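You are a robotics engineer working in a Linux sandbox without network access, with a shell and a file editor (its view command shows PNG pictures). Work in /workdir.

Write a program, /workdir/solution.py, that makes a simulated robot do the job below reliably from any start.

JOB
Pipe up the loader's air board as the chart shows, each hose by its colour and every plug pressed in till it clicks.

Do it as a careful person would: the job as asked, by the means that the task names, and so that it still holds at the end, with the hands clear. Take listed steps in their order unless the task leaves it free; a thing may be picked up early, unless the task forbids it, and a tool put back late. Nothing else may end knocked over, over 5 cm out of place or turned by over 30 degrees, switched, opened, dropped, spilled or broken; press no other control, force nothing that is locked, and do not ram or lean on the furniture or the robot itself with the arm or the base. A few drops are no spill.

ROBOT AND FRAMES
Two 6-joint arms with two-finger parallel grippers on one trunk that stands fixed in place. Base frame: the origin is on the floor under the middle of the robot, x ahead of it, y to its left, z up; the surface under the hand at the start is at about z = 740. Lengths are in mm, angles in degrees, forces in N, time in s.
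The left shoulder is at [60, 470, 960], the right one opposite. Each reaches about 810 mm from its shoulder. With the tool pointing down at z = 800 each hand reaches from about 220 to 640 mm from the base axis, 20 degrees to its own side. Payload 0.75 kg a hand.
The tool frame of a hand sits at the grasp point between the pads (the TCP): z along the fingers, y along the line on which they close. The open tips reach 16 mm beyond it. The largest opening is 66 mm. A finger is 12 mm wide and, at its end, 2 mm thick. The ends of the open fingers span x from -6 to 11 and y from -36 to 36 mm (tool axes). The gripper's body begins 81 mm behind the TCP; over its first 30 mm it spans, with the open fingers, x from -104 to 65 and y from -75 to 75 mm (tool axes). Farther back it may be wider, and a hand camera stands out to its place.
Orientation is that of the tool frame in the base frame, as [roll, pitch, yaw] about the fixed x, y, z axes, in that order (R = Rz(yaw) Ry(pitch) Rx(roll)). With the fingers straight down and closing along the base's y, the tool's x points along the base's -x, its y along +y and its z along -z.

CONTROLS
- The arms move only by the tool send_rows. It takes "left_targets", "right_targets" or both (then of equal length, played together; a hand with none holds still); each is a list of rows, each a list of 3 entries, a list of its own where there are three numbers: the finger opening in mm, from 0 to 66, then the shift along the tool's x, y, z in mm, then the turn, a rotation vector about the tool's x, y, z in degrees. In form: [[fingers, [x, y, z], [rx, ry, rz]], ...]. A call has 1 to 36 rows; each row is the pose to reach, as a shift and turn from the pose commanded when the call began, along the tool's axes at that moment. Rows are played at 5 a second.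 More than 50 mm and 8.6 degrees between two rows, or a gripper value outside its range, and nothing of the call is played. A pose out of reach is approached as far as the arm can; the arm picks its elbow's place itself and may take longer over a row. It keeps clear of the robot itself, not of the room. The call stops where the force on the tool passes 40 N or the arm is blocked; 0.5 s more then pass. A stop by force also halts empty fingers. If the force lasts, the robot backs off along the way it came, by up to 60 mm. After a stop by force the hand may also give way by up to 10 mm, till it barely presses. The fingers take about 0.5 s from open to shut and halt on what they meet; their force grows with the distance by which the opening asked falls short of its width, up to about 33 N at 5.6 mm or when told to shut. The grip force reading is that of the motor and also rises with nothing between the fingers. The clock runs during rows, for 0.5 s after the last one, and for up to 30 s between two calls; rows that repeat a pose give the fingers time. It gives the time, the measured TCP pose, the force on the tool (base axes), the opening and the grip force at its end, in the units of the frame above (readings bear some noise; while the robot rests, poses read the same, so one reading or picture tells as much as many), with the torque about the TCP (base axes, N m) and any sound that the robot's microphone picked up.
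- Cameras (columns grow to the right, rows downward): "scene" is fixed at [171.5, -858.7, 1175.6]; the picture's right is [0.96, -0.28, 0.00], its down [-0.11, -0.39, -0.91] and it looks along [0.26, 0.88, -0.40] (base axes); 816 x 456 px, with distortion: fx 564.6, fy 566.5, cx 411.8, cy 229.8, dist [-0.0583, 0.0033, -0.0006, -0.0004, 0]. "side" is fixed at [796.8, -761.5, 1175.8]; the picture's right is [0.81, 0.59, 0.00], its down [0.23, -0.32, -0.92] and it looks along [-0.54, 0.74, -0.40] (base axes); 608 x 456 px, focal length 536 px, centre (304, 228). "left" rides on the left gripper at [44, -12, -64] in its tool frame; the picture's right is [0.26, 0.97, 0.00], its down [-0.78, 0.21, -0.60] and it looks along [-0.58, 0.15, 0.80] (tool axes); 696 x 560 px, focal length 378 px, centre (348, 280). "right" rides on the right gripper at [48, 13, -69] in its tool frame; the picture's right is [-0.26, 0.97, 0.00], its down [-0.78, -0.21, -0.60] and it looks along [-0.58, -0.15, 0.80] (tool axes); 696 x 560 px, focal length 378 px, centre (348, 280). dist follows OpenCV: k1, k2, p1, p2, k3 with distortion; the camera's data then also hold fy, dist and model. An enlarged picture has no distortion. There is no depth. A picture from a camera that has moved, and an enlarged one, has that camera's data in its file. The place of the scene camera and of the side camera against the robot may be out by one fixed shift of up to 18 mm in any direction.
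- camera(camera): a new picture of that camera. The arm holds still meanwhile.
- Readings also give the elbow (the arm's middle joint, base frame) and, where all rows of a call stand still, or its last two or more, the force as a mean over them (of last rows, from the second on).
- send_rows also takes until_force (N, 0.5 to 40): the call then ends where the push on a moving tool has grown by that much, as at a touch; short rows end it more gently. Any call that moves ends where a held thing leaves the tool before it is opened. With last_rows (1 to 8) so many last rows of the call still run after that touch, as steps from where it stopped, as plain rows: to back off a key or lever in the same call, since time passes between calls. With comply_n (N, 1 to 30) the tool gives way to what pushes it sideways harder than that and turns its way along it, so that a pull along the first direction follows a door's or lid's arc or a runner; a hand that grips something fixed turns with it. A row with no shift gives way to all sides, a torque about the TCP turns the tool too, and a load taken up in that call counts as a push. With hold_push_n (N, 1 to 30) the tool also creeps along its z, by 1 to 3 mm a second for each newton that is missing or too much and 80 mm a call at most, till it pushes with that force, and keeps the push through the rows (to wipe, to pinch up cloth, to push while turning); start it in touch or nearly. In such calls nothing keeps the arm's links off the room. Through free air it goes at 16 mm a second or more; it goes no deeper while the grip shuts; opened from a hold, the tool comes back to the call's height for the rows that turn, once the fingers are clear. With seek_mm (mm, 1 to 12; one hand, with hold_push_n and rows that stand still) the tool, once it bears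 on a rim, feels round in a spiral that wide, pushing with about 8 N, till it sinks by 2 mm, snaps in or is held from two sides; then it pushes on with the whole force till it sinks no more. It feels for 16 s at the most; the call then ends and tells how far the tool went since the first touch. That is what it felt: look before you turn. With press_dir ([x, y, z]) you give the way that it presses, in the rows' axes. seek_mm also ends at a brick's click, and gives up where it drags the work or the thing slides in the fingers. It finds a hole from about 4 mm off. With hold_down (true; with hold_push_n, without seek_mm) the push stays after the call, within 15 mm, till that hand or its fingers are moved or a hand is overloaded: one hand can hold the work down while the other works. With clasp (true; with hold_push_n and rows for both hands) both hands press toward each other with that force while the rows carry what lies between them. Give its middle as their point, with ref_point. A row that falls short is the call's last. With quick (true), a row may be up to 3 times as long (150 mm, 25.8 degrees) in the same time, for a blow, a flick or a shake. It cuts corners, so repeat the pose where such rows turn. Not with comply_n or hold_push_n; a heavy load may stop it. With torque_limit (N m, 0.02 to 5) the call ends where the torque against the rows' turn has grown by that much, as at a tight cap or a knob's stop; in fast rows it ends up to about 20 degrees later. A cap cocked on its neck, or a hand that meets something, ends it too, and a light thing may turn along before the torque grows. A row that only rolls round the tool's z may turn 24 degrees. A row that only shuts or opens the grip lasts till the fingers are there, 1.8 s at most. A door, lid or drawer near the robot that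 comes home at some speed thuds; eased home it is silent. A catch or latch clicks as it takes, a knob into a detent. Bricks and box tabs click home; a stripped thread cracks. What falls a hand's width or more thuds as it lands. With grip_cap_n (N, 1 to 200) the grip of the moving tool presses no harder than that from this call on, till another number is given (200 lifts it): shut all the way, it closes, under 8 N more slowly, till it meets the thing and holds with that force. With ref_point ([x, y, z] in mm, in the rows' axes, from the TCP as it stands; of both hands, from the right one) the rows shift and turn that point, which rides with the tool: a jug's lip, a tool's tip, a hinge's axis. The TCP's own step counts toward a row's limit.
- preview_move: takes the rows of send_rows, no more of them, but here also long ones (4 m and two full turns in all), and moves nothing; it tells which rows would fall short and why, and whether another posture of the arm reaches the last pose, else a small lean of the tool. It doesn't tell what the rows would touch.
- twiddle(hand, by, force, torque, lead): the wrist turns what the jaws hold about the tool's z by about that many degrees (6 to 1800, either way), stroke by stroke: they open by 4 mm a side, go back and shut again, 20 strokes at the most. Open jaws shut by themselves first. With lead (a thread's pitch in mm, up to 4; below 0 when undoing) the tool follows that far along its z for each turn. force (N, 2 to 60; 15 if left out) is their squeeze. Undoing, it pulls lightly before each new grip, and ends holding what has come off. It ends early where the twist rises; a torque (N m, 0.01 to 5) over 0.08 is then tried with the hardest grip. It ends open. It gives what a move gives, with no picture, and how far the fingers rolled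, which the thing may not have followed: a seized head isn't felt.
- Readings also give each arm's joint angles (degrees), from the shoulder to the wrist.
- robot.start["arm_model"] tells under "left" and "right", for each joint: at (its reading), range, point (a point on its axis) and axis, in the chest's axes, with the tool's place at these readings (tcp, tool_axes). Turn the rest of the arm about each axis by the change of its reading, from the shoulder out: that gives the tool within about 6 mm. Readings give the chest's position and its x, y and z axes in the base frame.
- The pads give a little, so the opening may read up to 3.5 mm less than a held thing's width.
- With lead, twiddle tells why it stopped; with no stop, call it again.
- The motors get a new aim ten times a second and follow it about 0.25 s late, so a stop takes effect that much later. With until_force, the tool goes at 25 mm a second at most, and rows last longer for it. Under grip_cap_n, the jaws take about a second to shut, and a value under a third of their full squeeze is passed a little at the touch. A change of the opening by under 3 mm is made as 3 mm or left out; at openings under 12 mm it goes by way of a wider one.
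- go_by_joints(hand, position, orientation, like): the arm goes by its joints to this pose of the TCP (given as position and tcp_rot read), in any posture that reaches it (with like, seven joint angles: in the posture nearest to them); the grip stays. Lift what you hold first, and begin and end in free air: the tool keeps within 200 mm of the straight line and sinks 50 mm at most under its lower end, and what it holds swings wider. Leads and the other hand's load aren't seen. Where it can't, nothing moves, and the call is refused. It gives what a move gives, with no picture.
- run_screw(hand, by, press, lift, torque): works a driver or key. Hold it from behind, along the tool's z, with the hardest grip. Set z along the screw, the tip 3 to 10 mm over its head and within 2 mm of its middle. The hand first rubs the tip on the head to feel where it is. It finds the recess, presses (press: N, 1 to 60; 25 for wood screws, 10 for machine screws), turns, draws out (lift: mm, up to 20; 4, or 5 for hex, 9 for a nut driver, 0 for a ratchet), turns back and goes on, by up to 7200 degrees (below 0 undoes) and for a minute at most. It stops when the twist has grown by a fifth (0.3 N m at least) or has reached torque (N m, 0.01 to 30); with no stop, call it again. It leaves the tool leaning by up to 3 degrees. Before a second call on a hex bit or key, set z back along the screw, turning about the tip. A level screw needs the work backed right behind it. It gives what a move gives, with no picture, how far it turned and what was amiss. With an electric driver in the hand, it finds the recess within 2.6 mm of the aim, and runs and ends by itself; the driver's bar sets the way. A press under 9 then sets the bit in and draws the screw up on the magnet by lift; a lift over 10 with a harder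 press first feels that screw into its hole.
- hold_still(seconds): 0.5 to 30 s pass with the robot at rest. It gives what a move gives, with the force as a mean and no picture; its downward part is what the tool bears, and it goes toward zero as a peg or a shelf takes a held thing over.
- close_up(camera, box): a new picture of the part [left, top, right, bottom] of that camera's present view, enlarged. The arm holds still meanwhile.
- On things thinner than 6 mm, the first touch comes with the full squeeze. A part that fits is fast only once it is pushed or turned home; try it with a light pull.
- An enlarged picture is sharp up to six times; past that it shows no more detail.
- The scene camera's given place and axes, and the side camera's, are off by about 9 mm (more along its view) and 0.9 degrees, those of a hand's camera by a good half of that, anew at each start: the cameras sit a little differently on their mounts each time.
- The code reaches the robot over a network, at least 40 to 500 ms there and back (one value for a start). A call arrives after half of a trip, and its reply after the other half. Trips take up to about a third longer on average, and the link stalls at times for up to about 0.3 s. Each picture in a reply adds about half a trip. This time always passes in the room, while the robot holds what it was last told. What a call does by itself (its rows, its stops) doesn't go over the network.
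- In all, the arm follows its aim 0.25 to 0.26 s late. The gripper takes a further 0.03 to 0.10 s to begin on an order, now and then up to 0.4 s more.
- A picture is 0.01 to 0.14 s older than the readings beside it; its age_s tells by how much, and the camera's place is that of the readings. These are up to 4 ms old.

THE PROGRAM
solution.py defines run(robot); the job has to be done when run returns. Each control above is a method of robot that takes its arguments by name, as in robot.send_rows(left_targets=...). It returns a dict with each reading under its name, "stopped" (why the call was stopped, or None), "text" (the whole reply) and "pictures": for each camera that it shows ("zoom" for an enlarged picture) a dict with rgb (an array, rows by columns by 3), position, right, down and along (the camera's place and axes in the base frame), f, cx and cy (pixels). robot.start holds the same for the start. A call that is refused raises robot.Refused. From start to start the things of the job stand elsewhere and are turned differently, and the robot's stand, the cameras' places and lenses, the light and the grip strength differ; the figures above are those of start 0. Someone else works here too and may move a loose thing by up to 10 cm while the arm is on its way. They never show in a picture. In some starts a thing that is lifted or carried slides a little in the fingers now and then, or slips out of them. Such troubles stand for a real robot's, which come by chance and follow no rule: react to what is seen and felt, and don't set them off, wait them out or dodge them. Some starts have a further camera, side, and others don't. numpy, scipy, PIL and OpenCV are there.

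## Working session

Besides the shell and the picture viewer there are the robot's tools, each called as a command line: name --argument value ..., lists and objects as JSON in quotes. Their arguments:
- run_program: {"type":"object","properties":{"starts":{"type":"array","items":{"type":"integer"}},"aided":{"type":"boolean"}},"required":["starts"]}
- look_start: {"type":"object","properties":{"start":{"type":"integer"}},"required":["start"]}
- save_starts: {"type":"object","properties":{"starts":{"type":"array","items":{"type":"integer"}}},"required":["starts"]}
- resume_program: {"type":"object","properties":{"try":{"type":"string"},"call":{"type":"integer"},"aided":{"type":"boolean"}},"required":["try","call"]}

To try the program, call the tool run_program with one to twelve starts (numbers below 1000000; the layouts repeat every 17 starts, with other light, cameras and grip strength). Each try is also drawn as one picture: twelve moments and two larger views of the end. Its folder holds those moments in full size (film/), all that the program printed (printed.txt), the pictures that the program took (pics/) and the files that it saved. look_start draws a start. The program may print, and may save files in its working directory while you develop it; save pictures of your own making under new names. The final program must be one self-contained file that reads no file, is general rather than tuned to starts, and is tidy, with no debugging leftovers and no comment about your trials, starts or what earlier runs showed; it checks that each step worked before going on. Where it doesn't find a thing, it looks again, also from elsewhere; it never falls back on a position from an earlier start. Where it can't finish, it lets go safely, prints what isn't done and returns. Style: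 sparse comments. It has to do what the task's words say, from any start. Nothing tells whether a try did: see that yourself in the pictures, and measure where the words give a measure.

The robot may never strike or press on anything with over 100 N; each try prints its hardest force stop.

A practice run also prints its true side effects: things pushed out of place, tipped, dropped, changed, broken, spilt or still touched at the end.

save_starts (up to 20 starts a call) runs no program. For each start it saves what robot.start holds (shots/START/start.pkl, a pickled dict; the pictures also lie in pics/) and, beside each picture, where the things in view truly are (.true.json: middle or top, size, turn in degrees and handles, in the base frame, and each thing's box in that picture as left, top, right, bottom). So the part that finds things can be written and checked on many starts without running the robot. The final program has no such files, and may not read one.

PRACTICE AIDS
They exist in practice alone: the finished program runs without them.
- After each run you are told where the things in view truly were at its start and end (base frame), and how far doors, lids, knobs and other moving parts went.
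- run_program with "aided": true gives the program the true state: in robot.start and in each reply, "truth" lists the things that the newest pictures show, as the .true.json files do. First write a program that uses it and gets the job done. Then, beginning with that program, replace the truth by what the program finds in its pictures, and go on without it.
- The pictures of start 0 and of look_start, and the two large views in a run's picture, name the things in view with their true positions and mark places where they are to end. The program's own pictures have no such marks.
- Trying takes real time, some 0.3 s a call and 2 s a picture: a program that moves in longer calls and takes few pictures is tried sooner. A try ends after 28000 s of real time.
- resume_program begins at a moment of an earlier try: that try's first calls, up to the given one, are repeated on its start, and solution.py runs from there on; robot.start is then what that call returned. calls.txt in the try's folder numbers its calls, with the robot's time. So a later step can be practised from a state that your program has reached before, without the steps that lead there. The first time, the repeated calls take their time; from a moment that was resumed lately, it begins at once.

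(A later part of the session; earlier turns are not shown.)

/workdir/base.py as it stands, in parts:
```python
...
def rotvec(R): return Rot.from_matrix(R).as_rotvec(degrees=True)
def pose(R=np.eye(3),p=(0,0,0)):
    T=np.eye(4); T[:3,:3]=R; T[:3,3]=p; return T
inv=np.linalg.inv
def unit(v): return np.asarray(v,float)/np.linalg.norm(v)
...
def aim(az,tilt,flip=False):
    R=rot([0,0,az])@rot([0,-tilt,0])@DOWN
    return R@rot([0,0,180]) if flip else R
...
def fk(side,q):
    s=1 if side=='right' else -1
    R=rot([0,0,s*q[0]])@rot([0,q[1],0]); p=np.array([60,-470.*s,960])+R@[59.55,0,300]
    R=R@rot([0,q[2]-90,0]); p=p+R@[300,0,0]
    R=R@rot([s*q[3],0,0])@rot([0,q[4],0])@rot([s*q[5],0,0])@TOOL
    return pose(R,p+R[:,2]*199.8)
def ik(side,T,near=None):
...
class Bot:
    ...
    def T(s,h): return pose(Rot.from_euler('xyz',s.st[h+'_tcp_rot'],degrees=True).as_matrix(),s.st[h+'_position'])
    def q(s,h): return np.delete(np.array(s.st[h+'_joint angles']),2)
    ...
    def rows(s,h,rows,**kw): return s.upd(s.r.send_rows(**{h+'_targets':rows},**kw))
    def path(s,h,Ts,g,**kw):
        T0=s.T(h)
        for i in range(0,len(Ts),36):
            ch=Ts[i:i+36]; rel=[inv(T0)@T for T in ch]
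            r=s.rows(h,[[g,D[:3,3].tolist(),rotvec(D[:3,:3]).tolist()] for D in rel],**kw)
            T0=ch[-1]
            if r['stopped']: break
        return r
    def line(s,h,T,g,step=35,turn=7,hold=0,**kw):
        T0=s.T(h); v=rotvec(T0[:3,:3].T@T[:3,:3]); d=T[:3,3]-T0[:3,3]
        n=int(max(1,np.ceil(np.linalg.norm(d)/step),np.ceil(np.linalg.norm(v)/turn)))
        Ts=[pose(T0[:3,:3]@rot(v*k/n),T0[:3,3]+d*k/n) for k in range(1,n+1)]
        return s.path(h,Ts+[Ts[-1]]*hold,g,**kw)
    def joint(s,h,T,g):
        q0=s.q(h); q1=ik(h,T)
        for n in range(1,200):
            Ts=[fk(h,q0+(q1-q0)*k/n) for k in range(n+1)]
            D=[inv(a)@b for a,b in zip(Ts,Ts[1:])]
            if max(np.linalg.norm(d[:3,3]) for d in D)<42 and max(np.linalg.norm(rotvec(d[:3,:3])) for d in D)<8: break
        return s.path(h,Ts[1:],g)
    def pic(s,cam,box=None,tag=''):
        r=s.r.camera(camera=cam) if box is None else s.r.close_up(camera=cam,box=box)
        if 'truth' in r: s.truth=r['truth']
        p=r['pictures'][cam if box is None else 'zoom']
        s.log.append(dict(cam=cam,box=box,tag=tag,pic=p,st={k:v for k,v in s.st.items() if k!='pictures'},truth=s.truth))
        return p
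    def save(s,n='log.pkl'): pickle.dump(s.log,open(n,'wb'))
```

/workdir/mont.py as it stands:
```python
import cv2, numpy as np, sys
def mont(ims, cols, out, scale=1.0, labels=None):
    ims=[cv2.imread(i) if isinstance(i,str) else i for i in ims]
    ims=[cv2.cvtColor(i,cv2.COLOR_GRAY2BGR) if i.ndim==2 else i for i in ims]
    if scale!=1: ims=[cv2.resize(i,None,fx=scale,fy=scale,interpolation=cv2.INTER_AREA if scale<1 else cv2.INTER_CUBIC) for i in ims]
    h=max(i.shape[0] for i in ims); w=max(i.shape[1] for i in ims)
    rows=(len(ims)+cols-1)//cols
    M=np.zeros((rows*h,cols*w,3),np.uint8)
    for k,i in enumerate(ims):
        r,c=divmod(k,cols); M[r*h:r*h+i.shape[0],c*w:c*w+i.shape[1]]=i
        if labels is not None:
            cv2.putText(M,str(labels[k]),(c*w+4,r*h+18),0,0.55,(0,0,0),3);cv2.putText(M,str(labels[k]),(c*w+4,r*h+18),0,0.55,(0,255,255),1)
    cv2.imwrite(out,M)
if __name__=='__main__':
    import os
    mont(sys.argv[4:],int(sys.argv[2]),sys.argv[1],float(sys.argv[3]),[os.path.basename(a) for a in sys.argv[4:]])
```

View /workdir/tmp/a.png

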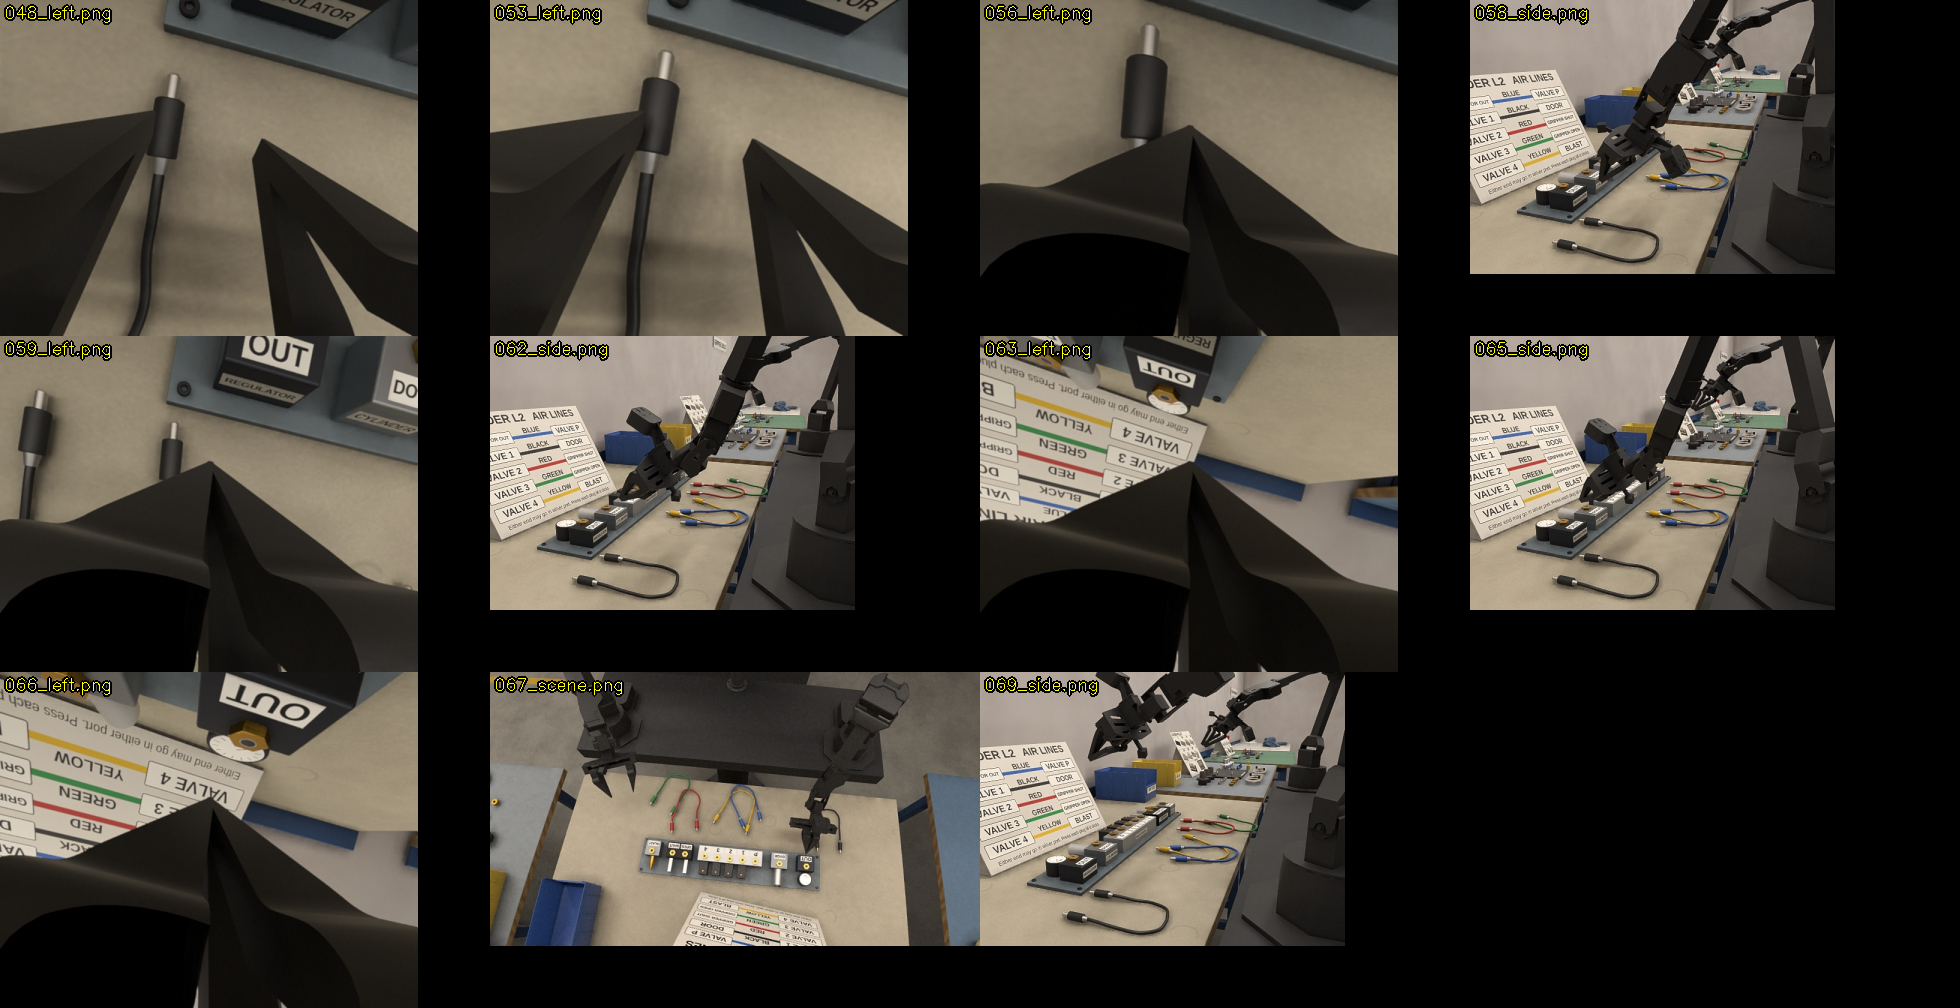

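```bash
cd /workdir; cat >> base.py <<'E'

def camT(p): return pose(Rot.from_matrix(np.array([p['right'],p['down'],p['along']]).T).as_matrix(),p['position'])
def proj(p,X,C=None):
    C=camT(p) if C is None else C
    Y=(np.asarray(X,float)-C[:3,3])@C[:3,:3]; x=Y[...,0]/Y[...,2]; y=Y[...,1]/Y[...,2]
    if p.get('dist') is not None:
        k1,k2,p1,p2,k3=p['dist']; r=x*x+y*y; g=1+k1*r+k2*r*r+k3*r**3
        x,y=x*g+2*p1*x*y+p2*(r+2*x*x),y*g+p1*(r+2*y*y)+2*p2*x*y
    return np.stack([p['f']*x+p['cx'],p.get('fy',p['f'])*y+p['cy']],-1)
def ortho(p,z,x0,x1,y0,y1,s,C=None,B=np.eye(4)):
    X,Y=np.meshgrid(np.arange(x1,x0,-1/s),np.arange(y1,y0,-1/s),indexing='ij')
    uv=proj(p,np.stack([X,Y,X*0+z],-1)@B[:3,:3].T+B[:3,3],C).astype(np.float32)
    return cv2.remap(p['rgb'][...,::-1].copy(),uv[...,0],uv[...,1],cv2.INTER_LINEAR)
E
python3 mont.py tmp/a.png 2 1 $(ls runs/004_start9/pics/*.png | grep -v 000_ | sed -n '2,4p;7p;11p;13p')
```

```text
(no output)
```

View /workdir/tmp/a.png

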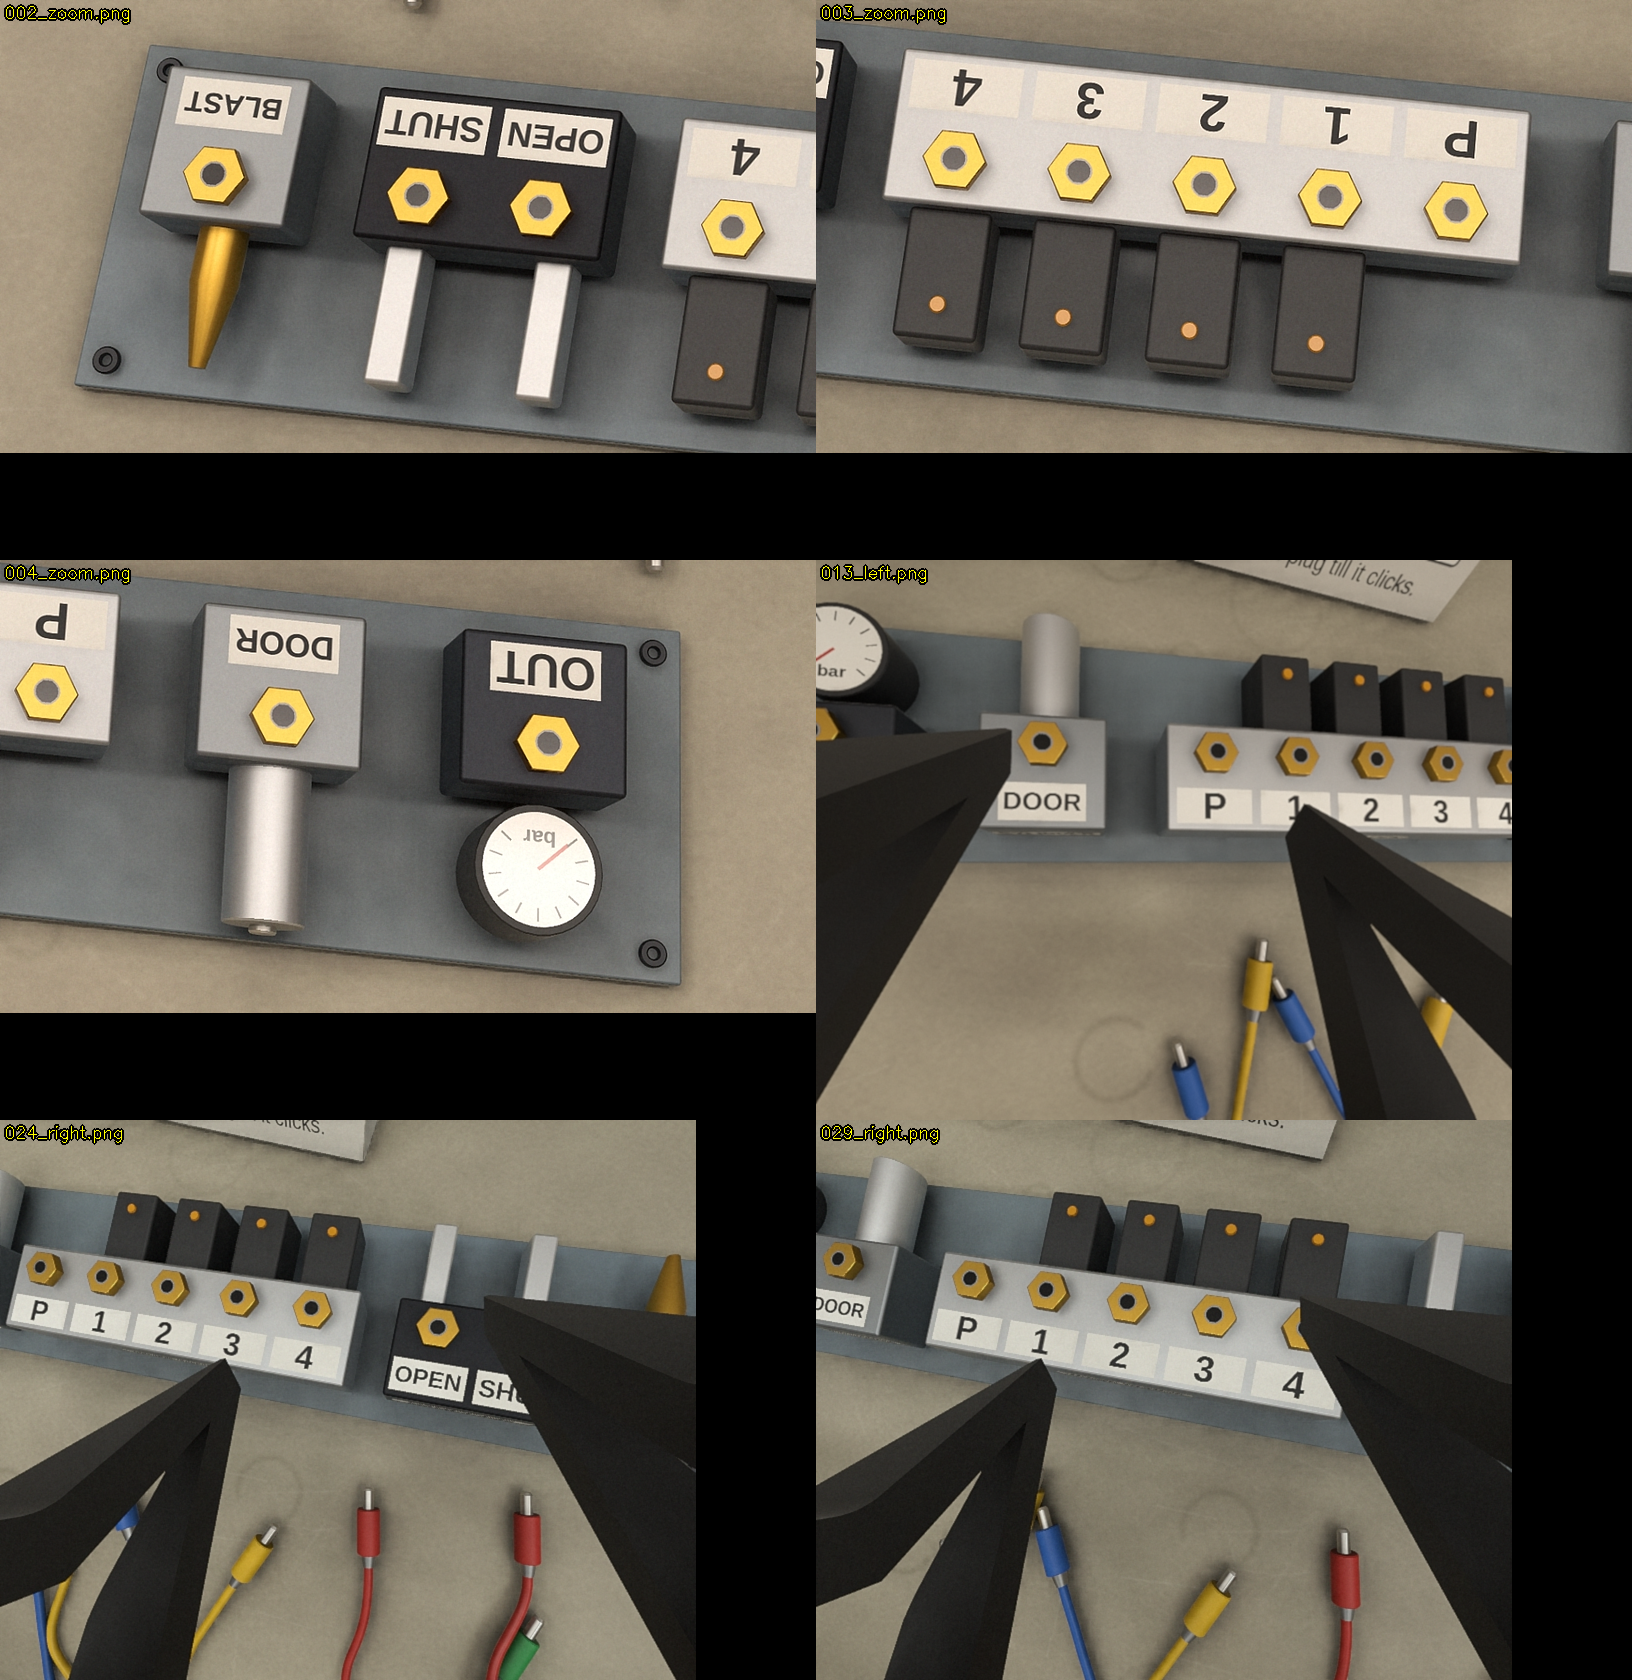

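```bash
cd /workdir; cat >> base.py <<'E'
def ray(p,uv,C=None):
    C=camT(p) if C is None else C
    uv=np.asarray(uv,float)
    return np.stack([(uv[...,0]-p['cx'])/p['f'],(uv[...,1]-p['cy'])/p.get('fy',p['f']),uv[...,0]*0+1],-1)@C[:3,:3].T
def back(p,uv,z,C=None):
    C=camT(p) if C is None else C
    d=ray(p,uv,C); return C[:3,3]+d*((z-C[2,3])/d[...,2])[...,None]
E
cat > t1.py <<'E'
from base import *
np.set_printoptions(precision=1,suppress=True,linewidth=200)
L=pickle.load(open('runs/004_start9/log.pkl','rb'))
a,b,c=[l['pic'] for l in L[1:4]]
zp,zb,zl=784,779,746
P=np.vstack([back(c,[(548,182),(283,155),(47,131)],zp),back(b,[(514,197),(388,184),(263,171),(138,158)],zp),back(a,[(540,207),(417,195),(213,174)],zp)])
y=unit(P[0]-P[-1]); B=pose(np.array([np.cross(y,[0,0,1]),y,[0,0,1]]).T,P[4]); print(B)
def s(n,p,uv,z): print(n,((back(p,uv,z)-B[:3,3])@B[:3,:3])[:,:2].round(1).tolist())
print(((P-B[:3,3])@B[:3,:3]).T)
s('plate',a,[(151,45),(75,384),(106,360)],zl); s('plate',c,[(680,72),(680,423),(653,93),(652,393)],zl)
s('blast',a,[(168,66),(312,80),(288,229),(140,213),(185,78),(292,89),(284,135),(175,123)],zb)
s('grip',a,[(382,87),(622,111),(602,262),(354,236),(385,96),(492,107),(485,155),(377,144),(505,108),(612,119),(606,168),(498,156)],zb)
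s('valve',b,[(90,49),(714,113),(704,265),(68,198),(99,59),(209,71),(202,118),(92,107),(121,303),(247,317),(373,330),(500,343),(76,335),(161,343)],zb)
s('door',c,[(206,43),(366,59),(360,208),(195,191),(232,54),(340,65),(337,114),(228,103)],zb)
s('out',c,[(465,69),(627,86),(626,238),(461,220),(492,80),(601,91),(601,141),(490,129),(542,307),(602,313)],zb)
s('hex',c,[(517,180),(579,186),(560,183)],zp)
E
python3 t1.py
```

```text
[[  1.   -0.    0.  531.4]
 [  0.    1.    0.   52.2]
 [ -0.    0.    1.  784. ]
 [  0.    0.    0.    1. ]]
[[   0.     0.     0.     0.1    0.    -0.1   -0.2   -0.1    0.1    0. ]
 [ 270.7  175.7   90.4   45.3    0.   -45.1  -90.3 -160.7 -205.9 -281.3]
 [   0.     0.     0.     0.     0.     0.     0.     0.     0.     0. ]]
plate [[-53.6, -328.4], [75.5, -328.4], [65.8, -318.9]]
plate [[-53.0, 328.8], [75.2, 328.4], [-44.0, 318.7], [65.7, 318.3]]
blast [[-39.1, -308.1], [-39.2, -253.8], [16.3, -251.6], [16.0, -306.5], [-35.2, -300.9], [-35.1, -260.5], [-17.8, -260.0], [-18.1, -300.9]]
grip [[-39.3, -227.5], [-39.3, -137.6], [16.5, -136.0], [16.3, -227.2], [-36.0, -225.7], [-35.9, -185.6], [-17.9, -185.1], [-17.9, -225.3], [-36.0, -180.8], [-36.0, -140.8], [-17.7, -140.1], [-18.0, -180.2]]
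valve [[-38.9, -114.1], [-38.5, 114.6], [16.4, 114.8], [15.8, -113.9], [-35.6, -110.3], [-35.2, -69.7], [-17.8, -70.0], [-17.8, -110.2], [50.6, -89.6], [50.9, -44.6], [50.9, 0.2], [50.8, 45.2], [63.2, -103.8], [62.9, -73.6]]
door [[-38.9, 146.2], [-38.9, 204.9], [15.3, 204.8], [15.3, 145.4], [-35.8, 156.0], [-35.7, 195.5], [-17.7, 195.2], [-17.7, 155.5]]
out [[-38.9, 241.1], [-38.6, 300.2], [16.2, 300.0], [15.9, 241.0], [-35.8, 251.1], [-35.8, 290.7], [-17.6, 290.8], [-17.9, 250.7], [43.5, 270.4], [43.4, 291.6]]
hex [[0.4, 259.7], [0.3, 281.8], [-0.1, 275.0]]
```

```bash
cd /workdir; cat > t1.py <<'E'
from base import *
np.set_printoptions(precision=1,suppress=True,linewidth=200)
L=pickle.load(open('runs/004_start9/log.pkl','rb'))
p=L[14]['pic']; print(L[14]['cam'],L[14]['st']['left_position'])
print(back(p,[(280,212),(290,122),(262,288)],747.5))
E
python3 t1.py
cat > solution.py <<'E'
import sys; sys.path.insert(0,'/workdir')
from base import *
def run(robot):
    np.set_printoptions(precision=1,suppress=True)
    b=Bot(robot)
    h='left'
    b.joint(h,pose(aim(0,35,True),[425,370,900]),40)
    def go(T,g,n=3):
        for k in range(n):
            b.line(h,T,g,hold=10)
        print(b.T(h)[:3,3]-T[:3,3],b.st[h+'_wrist_force'])
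    def tr(): print([(t['centre'],t.get('yaw'),t.get('tilt')) for t in b.truth if 'black hose plug' in t['name']])
    go(pose(aim(5,35,True),[424,385,790]),40); b.pic(h)
    go(pose(aim(5,35,True),[424,385,757]),40); b.pic(h)
    b.rows(h,[[0,[0,0,0],[0,0,0]]]*4); print(b.st[h+'_opening'],b.st[h+'_gripper_force']); b.pic(h)
    b.line(h,pose(aim(0,35,True),[425,370,850]),0); b.pic('side'); tr()
    b.joint(h,pose(aim(0,55),[425,370,870]),0); b.pic('side'); b.pic(h); tr()
    b.joint(h,pose(aim(0,55),[520,330,830]),0); b.pic('side'); b.pic(h); b.pic('scene'); tr()
    b.joint(h,pose(aim(0,55),[520,230,830]),0); b.pic('side'); tr()
    b.joint(h,pose(aim(0,55),[480,330,1020]),0); b.pic('side'); tr()
    b.joint(h,pose(aim(0,55),[420,330,840]),0); b.pic('side'); tr()
    b.save()
E
```

```text
left [423.6, 371.9, 788.7]
[[438.2 392.  747.5]
 [467.1 395.  747.5]
 [412.8 392.5 747.5]]
```

run_program --starts '[9]' --aided true

```text
start 9: the program ran to its end; ended at 41 s after 26 calls; force stops 0; side effects: ab black door is still touched; picture: runs/005_start9/film.png
truly, at the start (base frame, mm): blue air hose middle [284.0, 75.0, 746.0]; blue hose plug middle [352.0, 146.0, 747.0], turned -73.0 degrees; blue hose plug middle [388.0, 81.0, 748.0], turned -62.0 degrees; black air hose middle [338.0, 416.0, 744.0]; black hose plug middle [432.0, 466.0, 747.0], turned -89.0 degrees; black hose plug middle [433.0, 370.0, 747.0], turned -89.0 degrees; red air hose middle [328.0, -142.0, 749.0]; red hose plug middle [413.0, -92.0, 747.0], turned -79.0 degrees; red hose plug middle [431.0, -186.0, 747.0], turned -80.0 degrees; green air hose middle [257.0, -202.0, 744.0]; green hose plug middle [362.0, -192.0, 747.0], turned -112.0 degrees; green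 hose plug middle [327.0, -281.0, 747.0], turned -112.0 degrees; yellow air hose middle [303.0, 66.0, 744.0]; yellow hose plug middle [409.0, 102.0, 747.0], turned -100.0 degrees; yellow hose plug middle [377.0, -21.0, 747.0], turned -115.0 degrees
truly, at the end (base frame, mm): blue air hose middle [284.0, 75.0, 746.0]; blue hose plug middle [352.0, 146.0, 747.0], turned -73.0 degrees; blue hose plug middle [388.0, 81.0, 748.0], turned -62.0 degrees; black air hose middle [412.0, 240.0, 886.0]; black hose plug middle [406.0, 242.0, 764.0], turned 78.0 degrees; black hose plug middle [418.0, 297.0, 836.0], turned 78.0 degrees; red air hose middle [328.0, -142.0, 749.0]; red hose plug middle [413.0, -92.0, 747.0], turned -79.0 degrees; red hose plug middle [431.0, -186.0, 747.0], turned -80.0 degrees; green air hose middle [257.0, -202.0, 744.0]; green hose plug middle [362.0, -192.0, 747.0], turned -112.0 degrees; green hose plug middle [327.0, -281.0, 747.0], turned -112.0 degrees; yellow air hose middle [303.0, 66.0, 744.0]; yellow hose plug middle [409.0, 102.0, 747.0], turned -100.0 degrees; yellow hose plug middle [377.0, -21.0, 747.0], turned -115.0 degrees; hose chart middle [776.0, 156.0, 873.0], turned -97.0 degrees
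[ 0.1  1.5 -0.1] [0.2, 1.2, 5.2]
[ 0.6 -0.4 -0.3] [-9.9, 0.7, 8.1]
13.6 32.8
[([431.0, 470.0, 748.0], -76.0, 90), ([433.0, 355.0, 833.0], -91.0, 92)]
[([419.0, 281.0, 766.0], 80.0, 16), ([430.0, 346.0, 858.0], 79.0, 3)]
[([479.0, 250.0, 763.0], 80.0, 24), ([517.0, 303.0, 821.0], 79.0, 3)]
[([479.0, 186.0, 761.0], 72.0, 37), ([522.0, 207.0, 814.0], 79.0, 3)]
[([463.0, 253.0, 913.0], 75.0, 19), ([488.0, 311.0, 1001.0], 81.0, 1)]
[([405.0, 242.0, 764.0], 77.0, 20), ([418.0, 298.0, 836.0], 78.0, 4)]
```

```bash
cd /workdir; python3 mont.py tmp/a.png 4 0.65 $(ls runs/005_start9/pics/*.png | tail -12)
```

```text
(no output)
```

View /workdir/tmp/a.png

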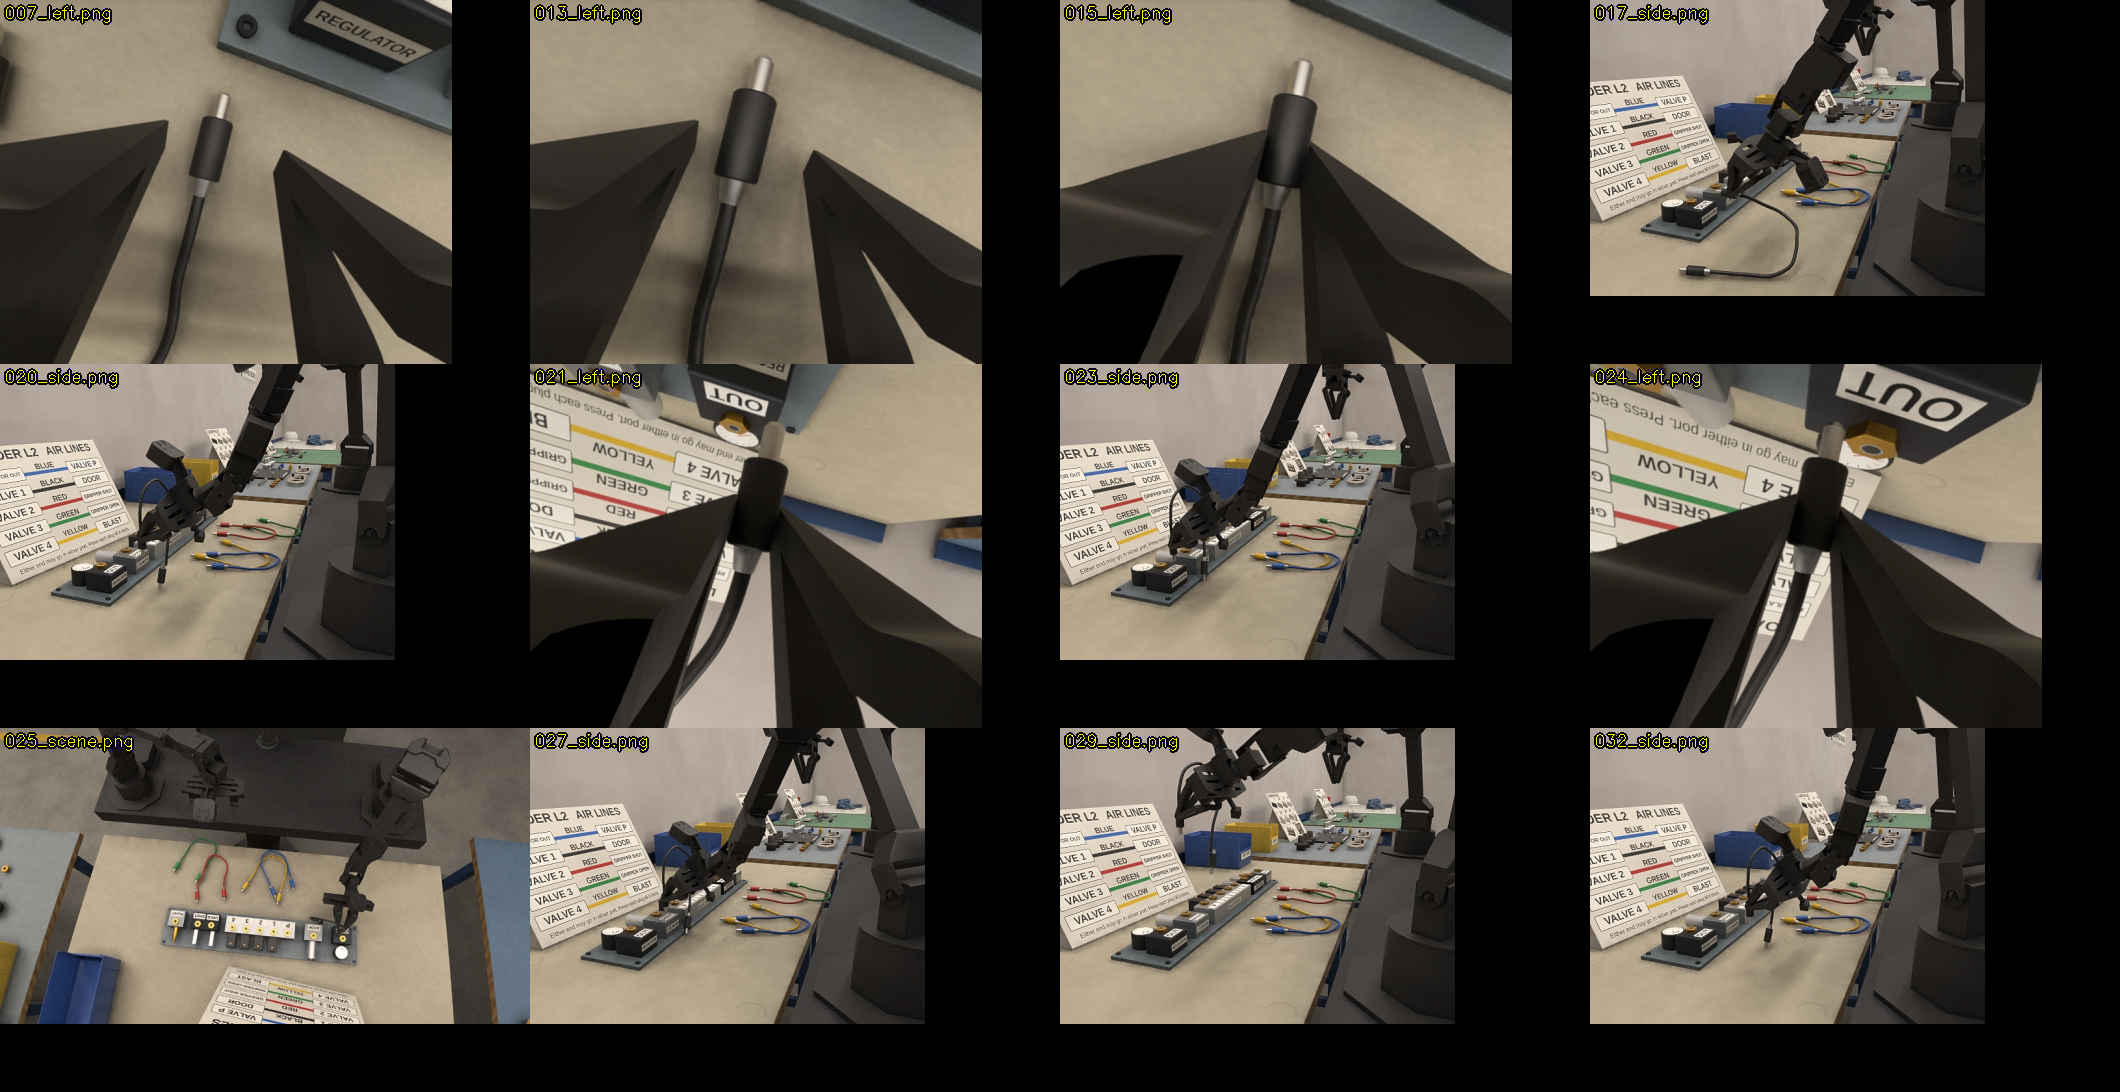

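```bash
cd /workdir; cat > solution.py <<'E'
import sys; sys.path.insert(0,'/workdir')
from base import *
def run(robot):
    b=Bot(robot); h='right'; cmd=[b.T(h)]; log=[]
    def play(qs):
        for i in range(0,len(qs),36):
            Ts=[fk(h,q) for q in qs[i:i+36]]
            r=b.rows(h,[[30,D[:3,3].tolist(),rotvec(D[:3,:3]).tolist()] for D in [inv(cmd[0])@T for T in Ts]])
            cmd[0]=Ts[-1]
        log.append((qs[-1],ik(h,b.T(h),qs[-1]),b.q(h),r[h+'_wrist_force'],r[h+'_moment'],r['clock']))
    for T in (pose(aim(20,55),[480,-100,900]),):
        q0=ik(h,cmd[0]); q1=ik(h,T)
        play([q0+(q1-q0)*k/25 for k in range(1,26)])
        for a in np.r_[np.arange(0,3,.25),np.arange(3,-3,-.25),np.arange(-3,3,.25)]:
            play([q1+a]*2)
        for a in (0,3,3,3,0,-3,-3,-3,0):
            play([q1+a]*2) if 0 else play([(log[-1][0]*(3-k)+(q1+a)*k)/3 for k in (1,2,3)])
    pickle.dump(log,open('log.pkl','wb'))
E
cat > plot.py <<'E'
import cv2,numpy as np
def plot(series,title='',w=420,h=320,dots=True,lines=True):
    im=np.full((h,w,3),255,np.uint8)
    X=np.concatenate([s[0] for s in series]);Y=np.concatenate([s[1] for s in series])
    x0,x1,y0,y1=X.min(),X.max()+1e-9,Y.min(),Y.max()+1e-9
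    f=lambda x,y:(int(45+(x-x0)/(x1-x0)*(w-55)),int(h-25-(y-y0)/(y1-y0)*(h-45)))
    for t in np.linspace(0,1,5):
        x=x0+t*(x1-x0);y=y0+t*(y1-y0)
        cv2.line(im,f(x,y0),f(x,y1),(220,)*3);cv2.line(im,f(x0,y),f(x1,y),(220,)*3)
        cv2.putText(im,'%.3g'%x,(f(x,y0)[0]-15,h-8),0,.35,(0,0,0));cv2.putText(im,'%.3g'%y,(2,f(x0,y)[1]+4),0,.35,(0,0,0))
    for s,c in zip(series,[(200,0,0),(0,0,200),(0,150,0),(0,0,0),(200,0,200),(0,150,200)]*5):
        P=[f(x,y) for x,y in zip(*s)]
        if lines: cv2.polylines(im,[np.array(P)],False,c)
        if dots:
            for p in P: cv2.circle(im,p,2,c,-1)
    cv2.putText(im,title,(50,13),0,.45,(0,0,0)); return im
E
```

```text
(no output)
```

run_program --starts '[9,1]' --aided true

```text
start 9: the program ran to its end; ended at 78 s after 70 calls; force stops 0; side effects: none; picture: runs/006_start9/film.png
truly, at the start (base frame, mm): blue air hose middle [284.0, 75.0, 746.0]; blue hose plug middle [352.0, 146.0, 747.0], turned -73.0 degrees; blue hose plug middle [388.0, 81.0, 748.0], turned -62.0 degrees; black air hose middle [338.0, 416.0, 744.0]; black hose plug middle [432.0, 466.0, 747.0], turned -89.0 degrees; black hose plug middle [433.0, 370.0, 747.0], turned -89.0 degrees; red air hose middle [328.0, -142.0, 749.0]; red hose plug middle [413.0, -92.0, 747.0], turned -79.0 degrees; red hose plug middle [431.0, -186.0, 747.0], turned -80.0 degrees; green air hose middle [257.0, -202.0, 744.0]; green hose plug middle [362.0, -192.0, 747.0], turned -112.0 degrees; green hose plug middle [327.0, -281.0, 747.0], turned -112.0 degrees; yellow air hose middle [303.0, 66.0, 744.0]; yellow hose plug middle [409.0, 102.0, 747.0], turned -100.0 degrees; yellow hose plug middle [377.0, -21.0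, 747.0], turned -115.0 degrees
truly, at the end (base frame, mm): blue air hose middle [284.0, 75.0, 746.0]; blue hose plug middle [352.0, 146.0, 747.0], turned -73.0 degrees; blue hose plug middle [388.0, 81.0, 748.0], turned -62.0 degrees; black air hose middle [338.0, 416.0, 744.0]; black hose plug middle [432.0, 466.0, 747.0], turned -89.0 degrees; black hose plug middle [433.0, 370.0, 747.0], turned -89.0 degrees; red air hose middle [328.0, -142.0, 749.0]; red hose plug middle [413.0, -92.0, 747.0], turned -79.0 degrees; red hose plug middle [431.0, -186.0, 747.0], turned -80.0 degrees; green air hose middle [257.0, -202.0, 744.0]; green hose plug middle [362.0, -192.0, 747.0], turned -112.0 degrees; green hose plug middle [327.0, -281.0, 747.0], turned -112.0 degrees; yellow air hose middle [303.0, 66.0, 744.0]; yellow hose plug middle [409.0, 102.0, 747.0], turned -100.0 degrees; yellow hose plug middle [377.0, -21.0, 747.0], turned -115.0 degrees; hose chart middle [776.0, 156.0, 873.0], turned -97.0 degrees

start 1: the program ran to its end; ended at 73 s after 70 calls; force stops 0; side effects: none; picture: runs/006_start1/film.png
truly, at the start (base frame, mm): blue air hose middle [301.0, 120.0, 744.0]; blue hose plug middle [394.0, 172.0, 747.0], turned -88.0 degrees; blue hose plug middle [397.0, 76.0, 747.0], turned -88.0 degrees; black air hose middle [331.0, 286.0, 744.0]; black hose plug middle [431.0, 322.0, 747.0], turned -97.0 degrees; black hose plug middle [419.0, 227.0, 747.0], turned -97.0 degrees; red air hose middle [314.0, -162.0, 744.0]; red hose plug middle [418.0, -144.0, 747.0], turned -107.0 degrees; red hose plug middle [390.0, -236.0, 747.0], turned -107.0 degrees; green air hose middle [278.0, -358.0, 744.0]; green hose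 plug middle [383.0, -351.0, 747.0], turned -113.0 degrees; green hose plug middle [346.0, -439.0, 747.0], turned -113.0 degrees; yellow air hose middle [307.0, -14.0, 744.0]; yellow hose plug middle [411.0, 10.0, 747.0], turned -104.0 degrees; yellow hose plug middle [387.0, -84.0, 747.0], turned -104.0 degrees
truly, at the end (base frame, mm): blue air hose middle [301.0, 120.0, 744.0]; blue hose plug middle [394.0, 172.0, 747.0], turned -88.0 degrees; blue hose plug middle [397.0, 76.0, 747.0], turned -88.0 degrees; black air hose middle [331.0, 286.0, 744.0]; black hose plug middle [431.0, 322.0, 747.0], turned -97.0 degrees; black hose plug middle [419.0, 227.0, 747.0], turned -97.0 degrees; red air hose middle [314.0, -162.0, 744.0]; red hose plug middle [418.0, -144.0, 747.0], turned -107.0 degrees; red hose plug middle [390.0, -236.0, 747.0], turned -107.0 degrees; green air hose middle [278.0, -358.0, 744.0]; green hose plug middle [383.0, -351.0, 747.0], turned -113.0 degrees; green hose plug middle [346.0, -439.0, 747.0], turned -113.0 degrees; yellow air hose middle [307.0, -14.0, 744.0]; yellow hose plug middle [411.0, 10.0, 747.0], turned -104.0 degrees; yellow hose plug middle [387.0, -84.0, 747.0], turned -104.0 degrees; hose chart middle [772.0, 26.0, 873.0], turned -95.0 degrees
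```

```bash
cd /workdir; ls runs; cat > t1.py <<'E'
from base import *; from plot import *; from mont import *; import glob
Ls=[pickle.load(open(f,'rb')) for f in sorted(glob.glob('runs/00[67]*/log.pkl'))]
ims=[]
for j in range(6):
    ims.append(plot([(np.array([l[0][j]-L[0][0][j] for l in L]),np.array([l[0][j]-l[1][j] for l in L])) for L in Ls],f'j{j} cmd-q vs cmd'))
mont(ims,3,'tmp/a.png')
E
python3 t1.py
```

```text
002_start0
003_start0
004_start9
005_start9
006_start1
006_start9
```

View /workdir/tmp/a.png

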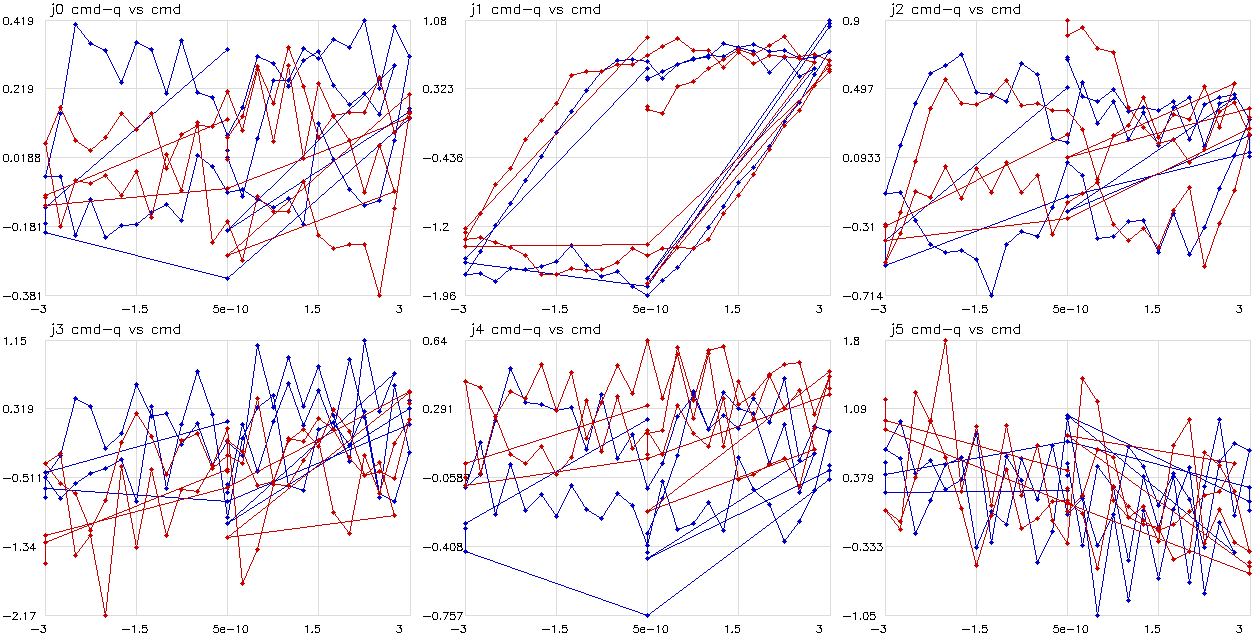

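```bash
cd /workdir; cat > t1.py <<'E'
from base import *; import glob
np.set_printoptions(precision=2,suppress=True,linewidth=200)
L=pickle.load(open('runs/006_start9/log.pkl','rb'))
print(np.std([l[1]-l[2] for l in L],0),np.mean([l[1]-l[2] for l in L],0))
def jac(h,q):
    T=fk(h,q); J=[]
    for j in range(6):
        d=np.zeros(6); d[j]=1e-3; U=fk(h,q+d); J.append(np.r_[(U[:3,3]-T[:3,3])/1000/np.radians(1e-3),rotvec(U[:3,:3]@T[:3,:3].T)/1e-3])
    return np.array(J).T
for l in L[20:50]:
    A=fk('right',l[0]);B=fk('right',l[1])
    print(l[0]-l[2],jac('right',l[1]).T@np.r_[l[3],l[4]],(B-A)[:3,3],rotvec(B[:3,:3]@A[:3,:3].T))
E
python3 t1.py
```

```text
[0.03 0.04 0.05 0.13 0.06 0.13] [ 0.01 -0.    0.01 -0.14  0.03  0.18]
[-0.04 -1.08 -0.26 -0.35  0.32  0.16] [ 1.04  2.47  1.    0.24 -0.48  0.07] [ -3.28  -1.59 -12.67] [-0.84  1.21  0.13]
[-0.09 -1.33 -0.41 -0.9   0.17  0.21] [ 0.73  4.42  3.18  0.53 -0.41 -0.02] [ -4.1   -2.46 -15.93] [-0.99  1.51 -0.22]
[-0.14 -1.48 -0.26 -0.85  0.22  0.36] [ 0.05  3.53  2.41  0.51 -0.53  0.09] [ -3.9   -1.88 -16.41] [-1.1   1.5  -0.05]
[-0.09 -1.43 -0.11 -1.4   0.27  1.21] [ 0.11  3.66  2.72  0.41 -0.57 -0.05] [ -3.38  -1.16 -15.81] [-1.24  1.59  0.11]
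[-0.34 -1.48 -0.16 -1.85  0.02  1.46] [ 0.63  3.51  1.57  0.34 -0.75  0.07] [ -4.55  -1.   -16.54] [-1.37  1.69 -0.02]
[-0.09 -1.53 -0.21 -0.    0.27 -0.19] [ 0.36  2.99  0.84  0.18 -0.34  0.03] [ -3.1  -0.3 -15.8] [-1.02  1.22  0.17]
[-0.24 -1.48 -0.36 -0.45  0.02 -0.04] [ 0.31  4.07  2.59  0.38 -0.44 -0.05] [ -4.13  -1.06 -16.78] [-1.11  1.45  0.02]
[ 0.11 -1.63 -0.01 -0.7   0.27  0.71] [ 0.79  3.44  1.31  0.29 -0.51  0.08] [ -1.35  -1.67 -16.68] [-1.29  1.42  0.13]
[-0.04 -1.68 -0.06 -0.75  0.12  0.36] [ 0.39  4.01  2.78  0.48 -0.59  0.04] [ -2.45  -1.34 -17.81] [-1.13  1.54 -0.17]
[ 0.01 -1.73  0.09 -1.5   0.37  1.21] [ 0.5   3.2   2.05  0.35 -0.56  0.02] [ -1.83  -0.97 -17.65] [-1.17  1.68 -0.01]
[-0.14 -1.68 -0.06 -0.45  0.12  0.16] [ 1.34  3.49  0.9   0.23 -0.95  0.08] [ -2.59  -0.46 -17.52] [-1.16  1.41 -0.02]
[ 0.01 -1.73  0.09 -1.4  -0.03  1.01] [ 0.17  4.52  3.13  0.46 -0.2  -0.03] [ -1.53  -1.71 -18.21] [-1.27  1.64 -0.34]
[-0.04 -1.68 -0.16 -0.45  0.12  0.36] [ 0.3   3.02  1.61  0.34 -0.31  0.08] [ -2.25  -0.72 -18.53] [-1.34  1.45  0.07]
[ 0.01 -1.53  0.09 -2.5   0.07  2.11] [ 0.73  4.43  2.86  0.38 -0.37 -0.05] [ -1.74  -1.59 -17.06] [-1.33  1.73 -0.28]
[-0.04 -1.48 -0.16 -1.35  0.12  1.16] [ 0.62  3.73  1.42  0.29 -0.49  0.07] [ -2.02  -1.21 -16.51] [-1.23  1.51 -0.1 ]
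[-0.09 -1.43 -0.11 -1.8   0.27  1.61] [ 0.99  3.21  0.99  0.19 -0.68  0.04] [ -2.17  -0.6  -16.18] [-1.2   1.59  0.07]
[-0.14 -1.38 -0.26 -0.55  0.02  0.26] [ 1.47  3.58  1.06  0.22 -1.06  0.07] [ -2.71  -0.45 -15.87] [-0.99  1.31 -0.06]
[ 0.11 -1.33 -0.41 -0.8   0.47  0.61] [ 0.45  4.34  2.58  0.29 -0.65 -0.06] [ -2.52  -1.55 -17.88] [-1.06  1.67  0.12]
[ 0.16 -1.08 -0.16 -1.05  0.42  0.46] [-0.28  3.18  2.21  0.26 -0.46 -0.06] [ -0.91  -1.55 -13.17] [-0.42  1.44 -0.21]
[ 0.11 -0.83  0.09 -0.7   0.27  0.41] [ 0.    2.28  1.09  0.1  -0.32 -0.05] [-0.27 -0.2  -7.88] [-0.31  0.88 -0.08]
[ 0.06 -0.58  0.34 -1.35  0.52  1.26] [ 0.03  1.06 -0.15 -0.11 -0.43 -0.08] [ 0.18  1.29 -4.41] [-0.13  0.67  0.11]
[ 0.11 -0.33  0.59 -0.7   0.27  0.51] [-0.31  0.09 -1.1  -0.23 -0.31 -0.06] [1.26 1.81 0.24] [0.32 0.25 0.05]
[ 0.16 -0.08  0.44 -0.35  0.52  0.36] [-0.1  -1.44 -2.41 -0.3  -0.07  0.06] [1.35 1.78 1.97] [0.46 0.03 0.24]
[ 0.11  0.17  0.39  0.2   0.37 -0.49] [-0.41 -1.51 -1.15 -0.09 -0.03  0.08] [1.67 1.79 4.39] [ 0.8  -0.23 -0.  ]
[ 0.16  0.42  0.54 -0.35  0.52  0.36] [-0.3  -2.1  -1.96 -0.38  0.12 -0.07] [1.81 2.14 7.28] [ 0.88 -0.37  0.21]
[ 0.01  0.47  0.59 -0.7   0.17  0.71] [-0.54 -1.86 -1.61 -0.29  0.03 -0.03] [1.47 2.53 8.05] [ 0.73 -0.48  0.09]
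[ 0.06  0.52  0.44 -0.25  0.32  0.06] [-0.72 -1.95 -1.53 -0.31  0.25 -0.06] [1.55 2.06 7.29] [ 0.95 -0.35  0.04]
[ 0.11  0.57  0.39 -0.1   0.57  0.11] [-0.2  -3.06 -2.95 -0.43 -0.04  0.04] [1.55 2.63 8.02] [ 0.97 -0.4   0.28]
[ 0.16  0.62  0.44 -0.65  0.32  0.36] [-0.19 -1.79 -1.44 -0.29  0.23 -0.05] [1.47 1.84 7.42] [ 0.98 -0.24 -0.  ]
[ 0.21  0.67  0.39 -0.6   0.57  0.51] [-0.67 -2.8  -2.37 -0.31  0.12  0.06] [1.8 2.1 8.2] [ 1.06 -0.26  0.22]
```

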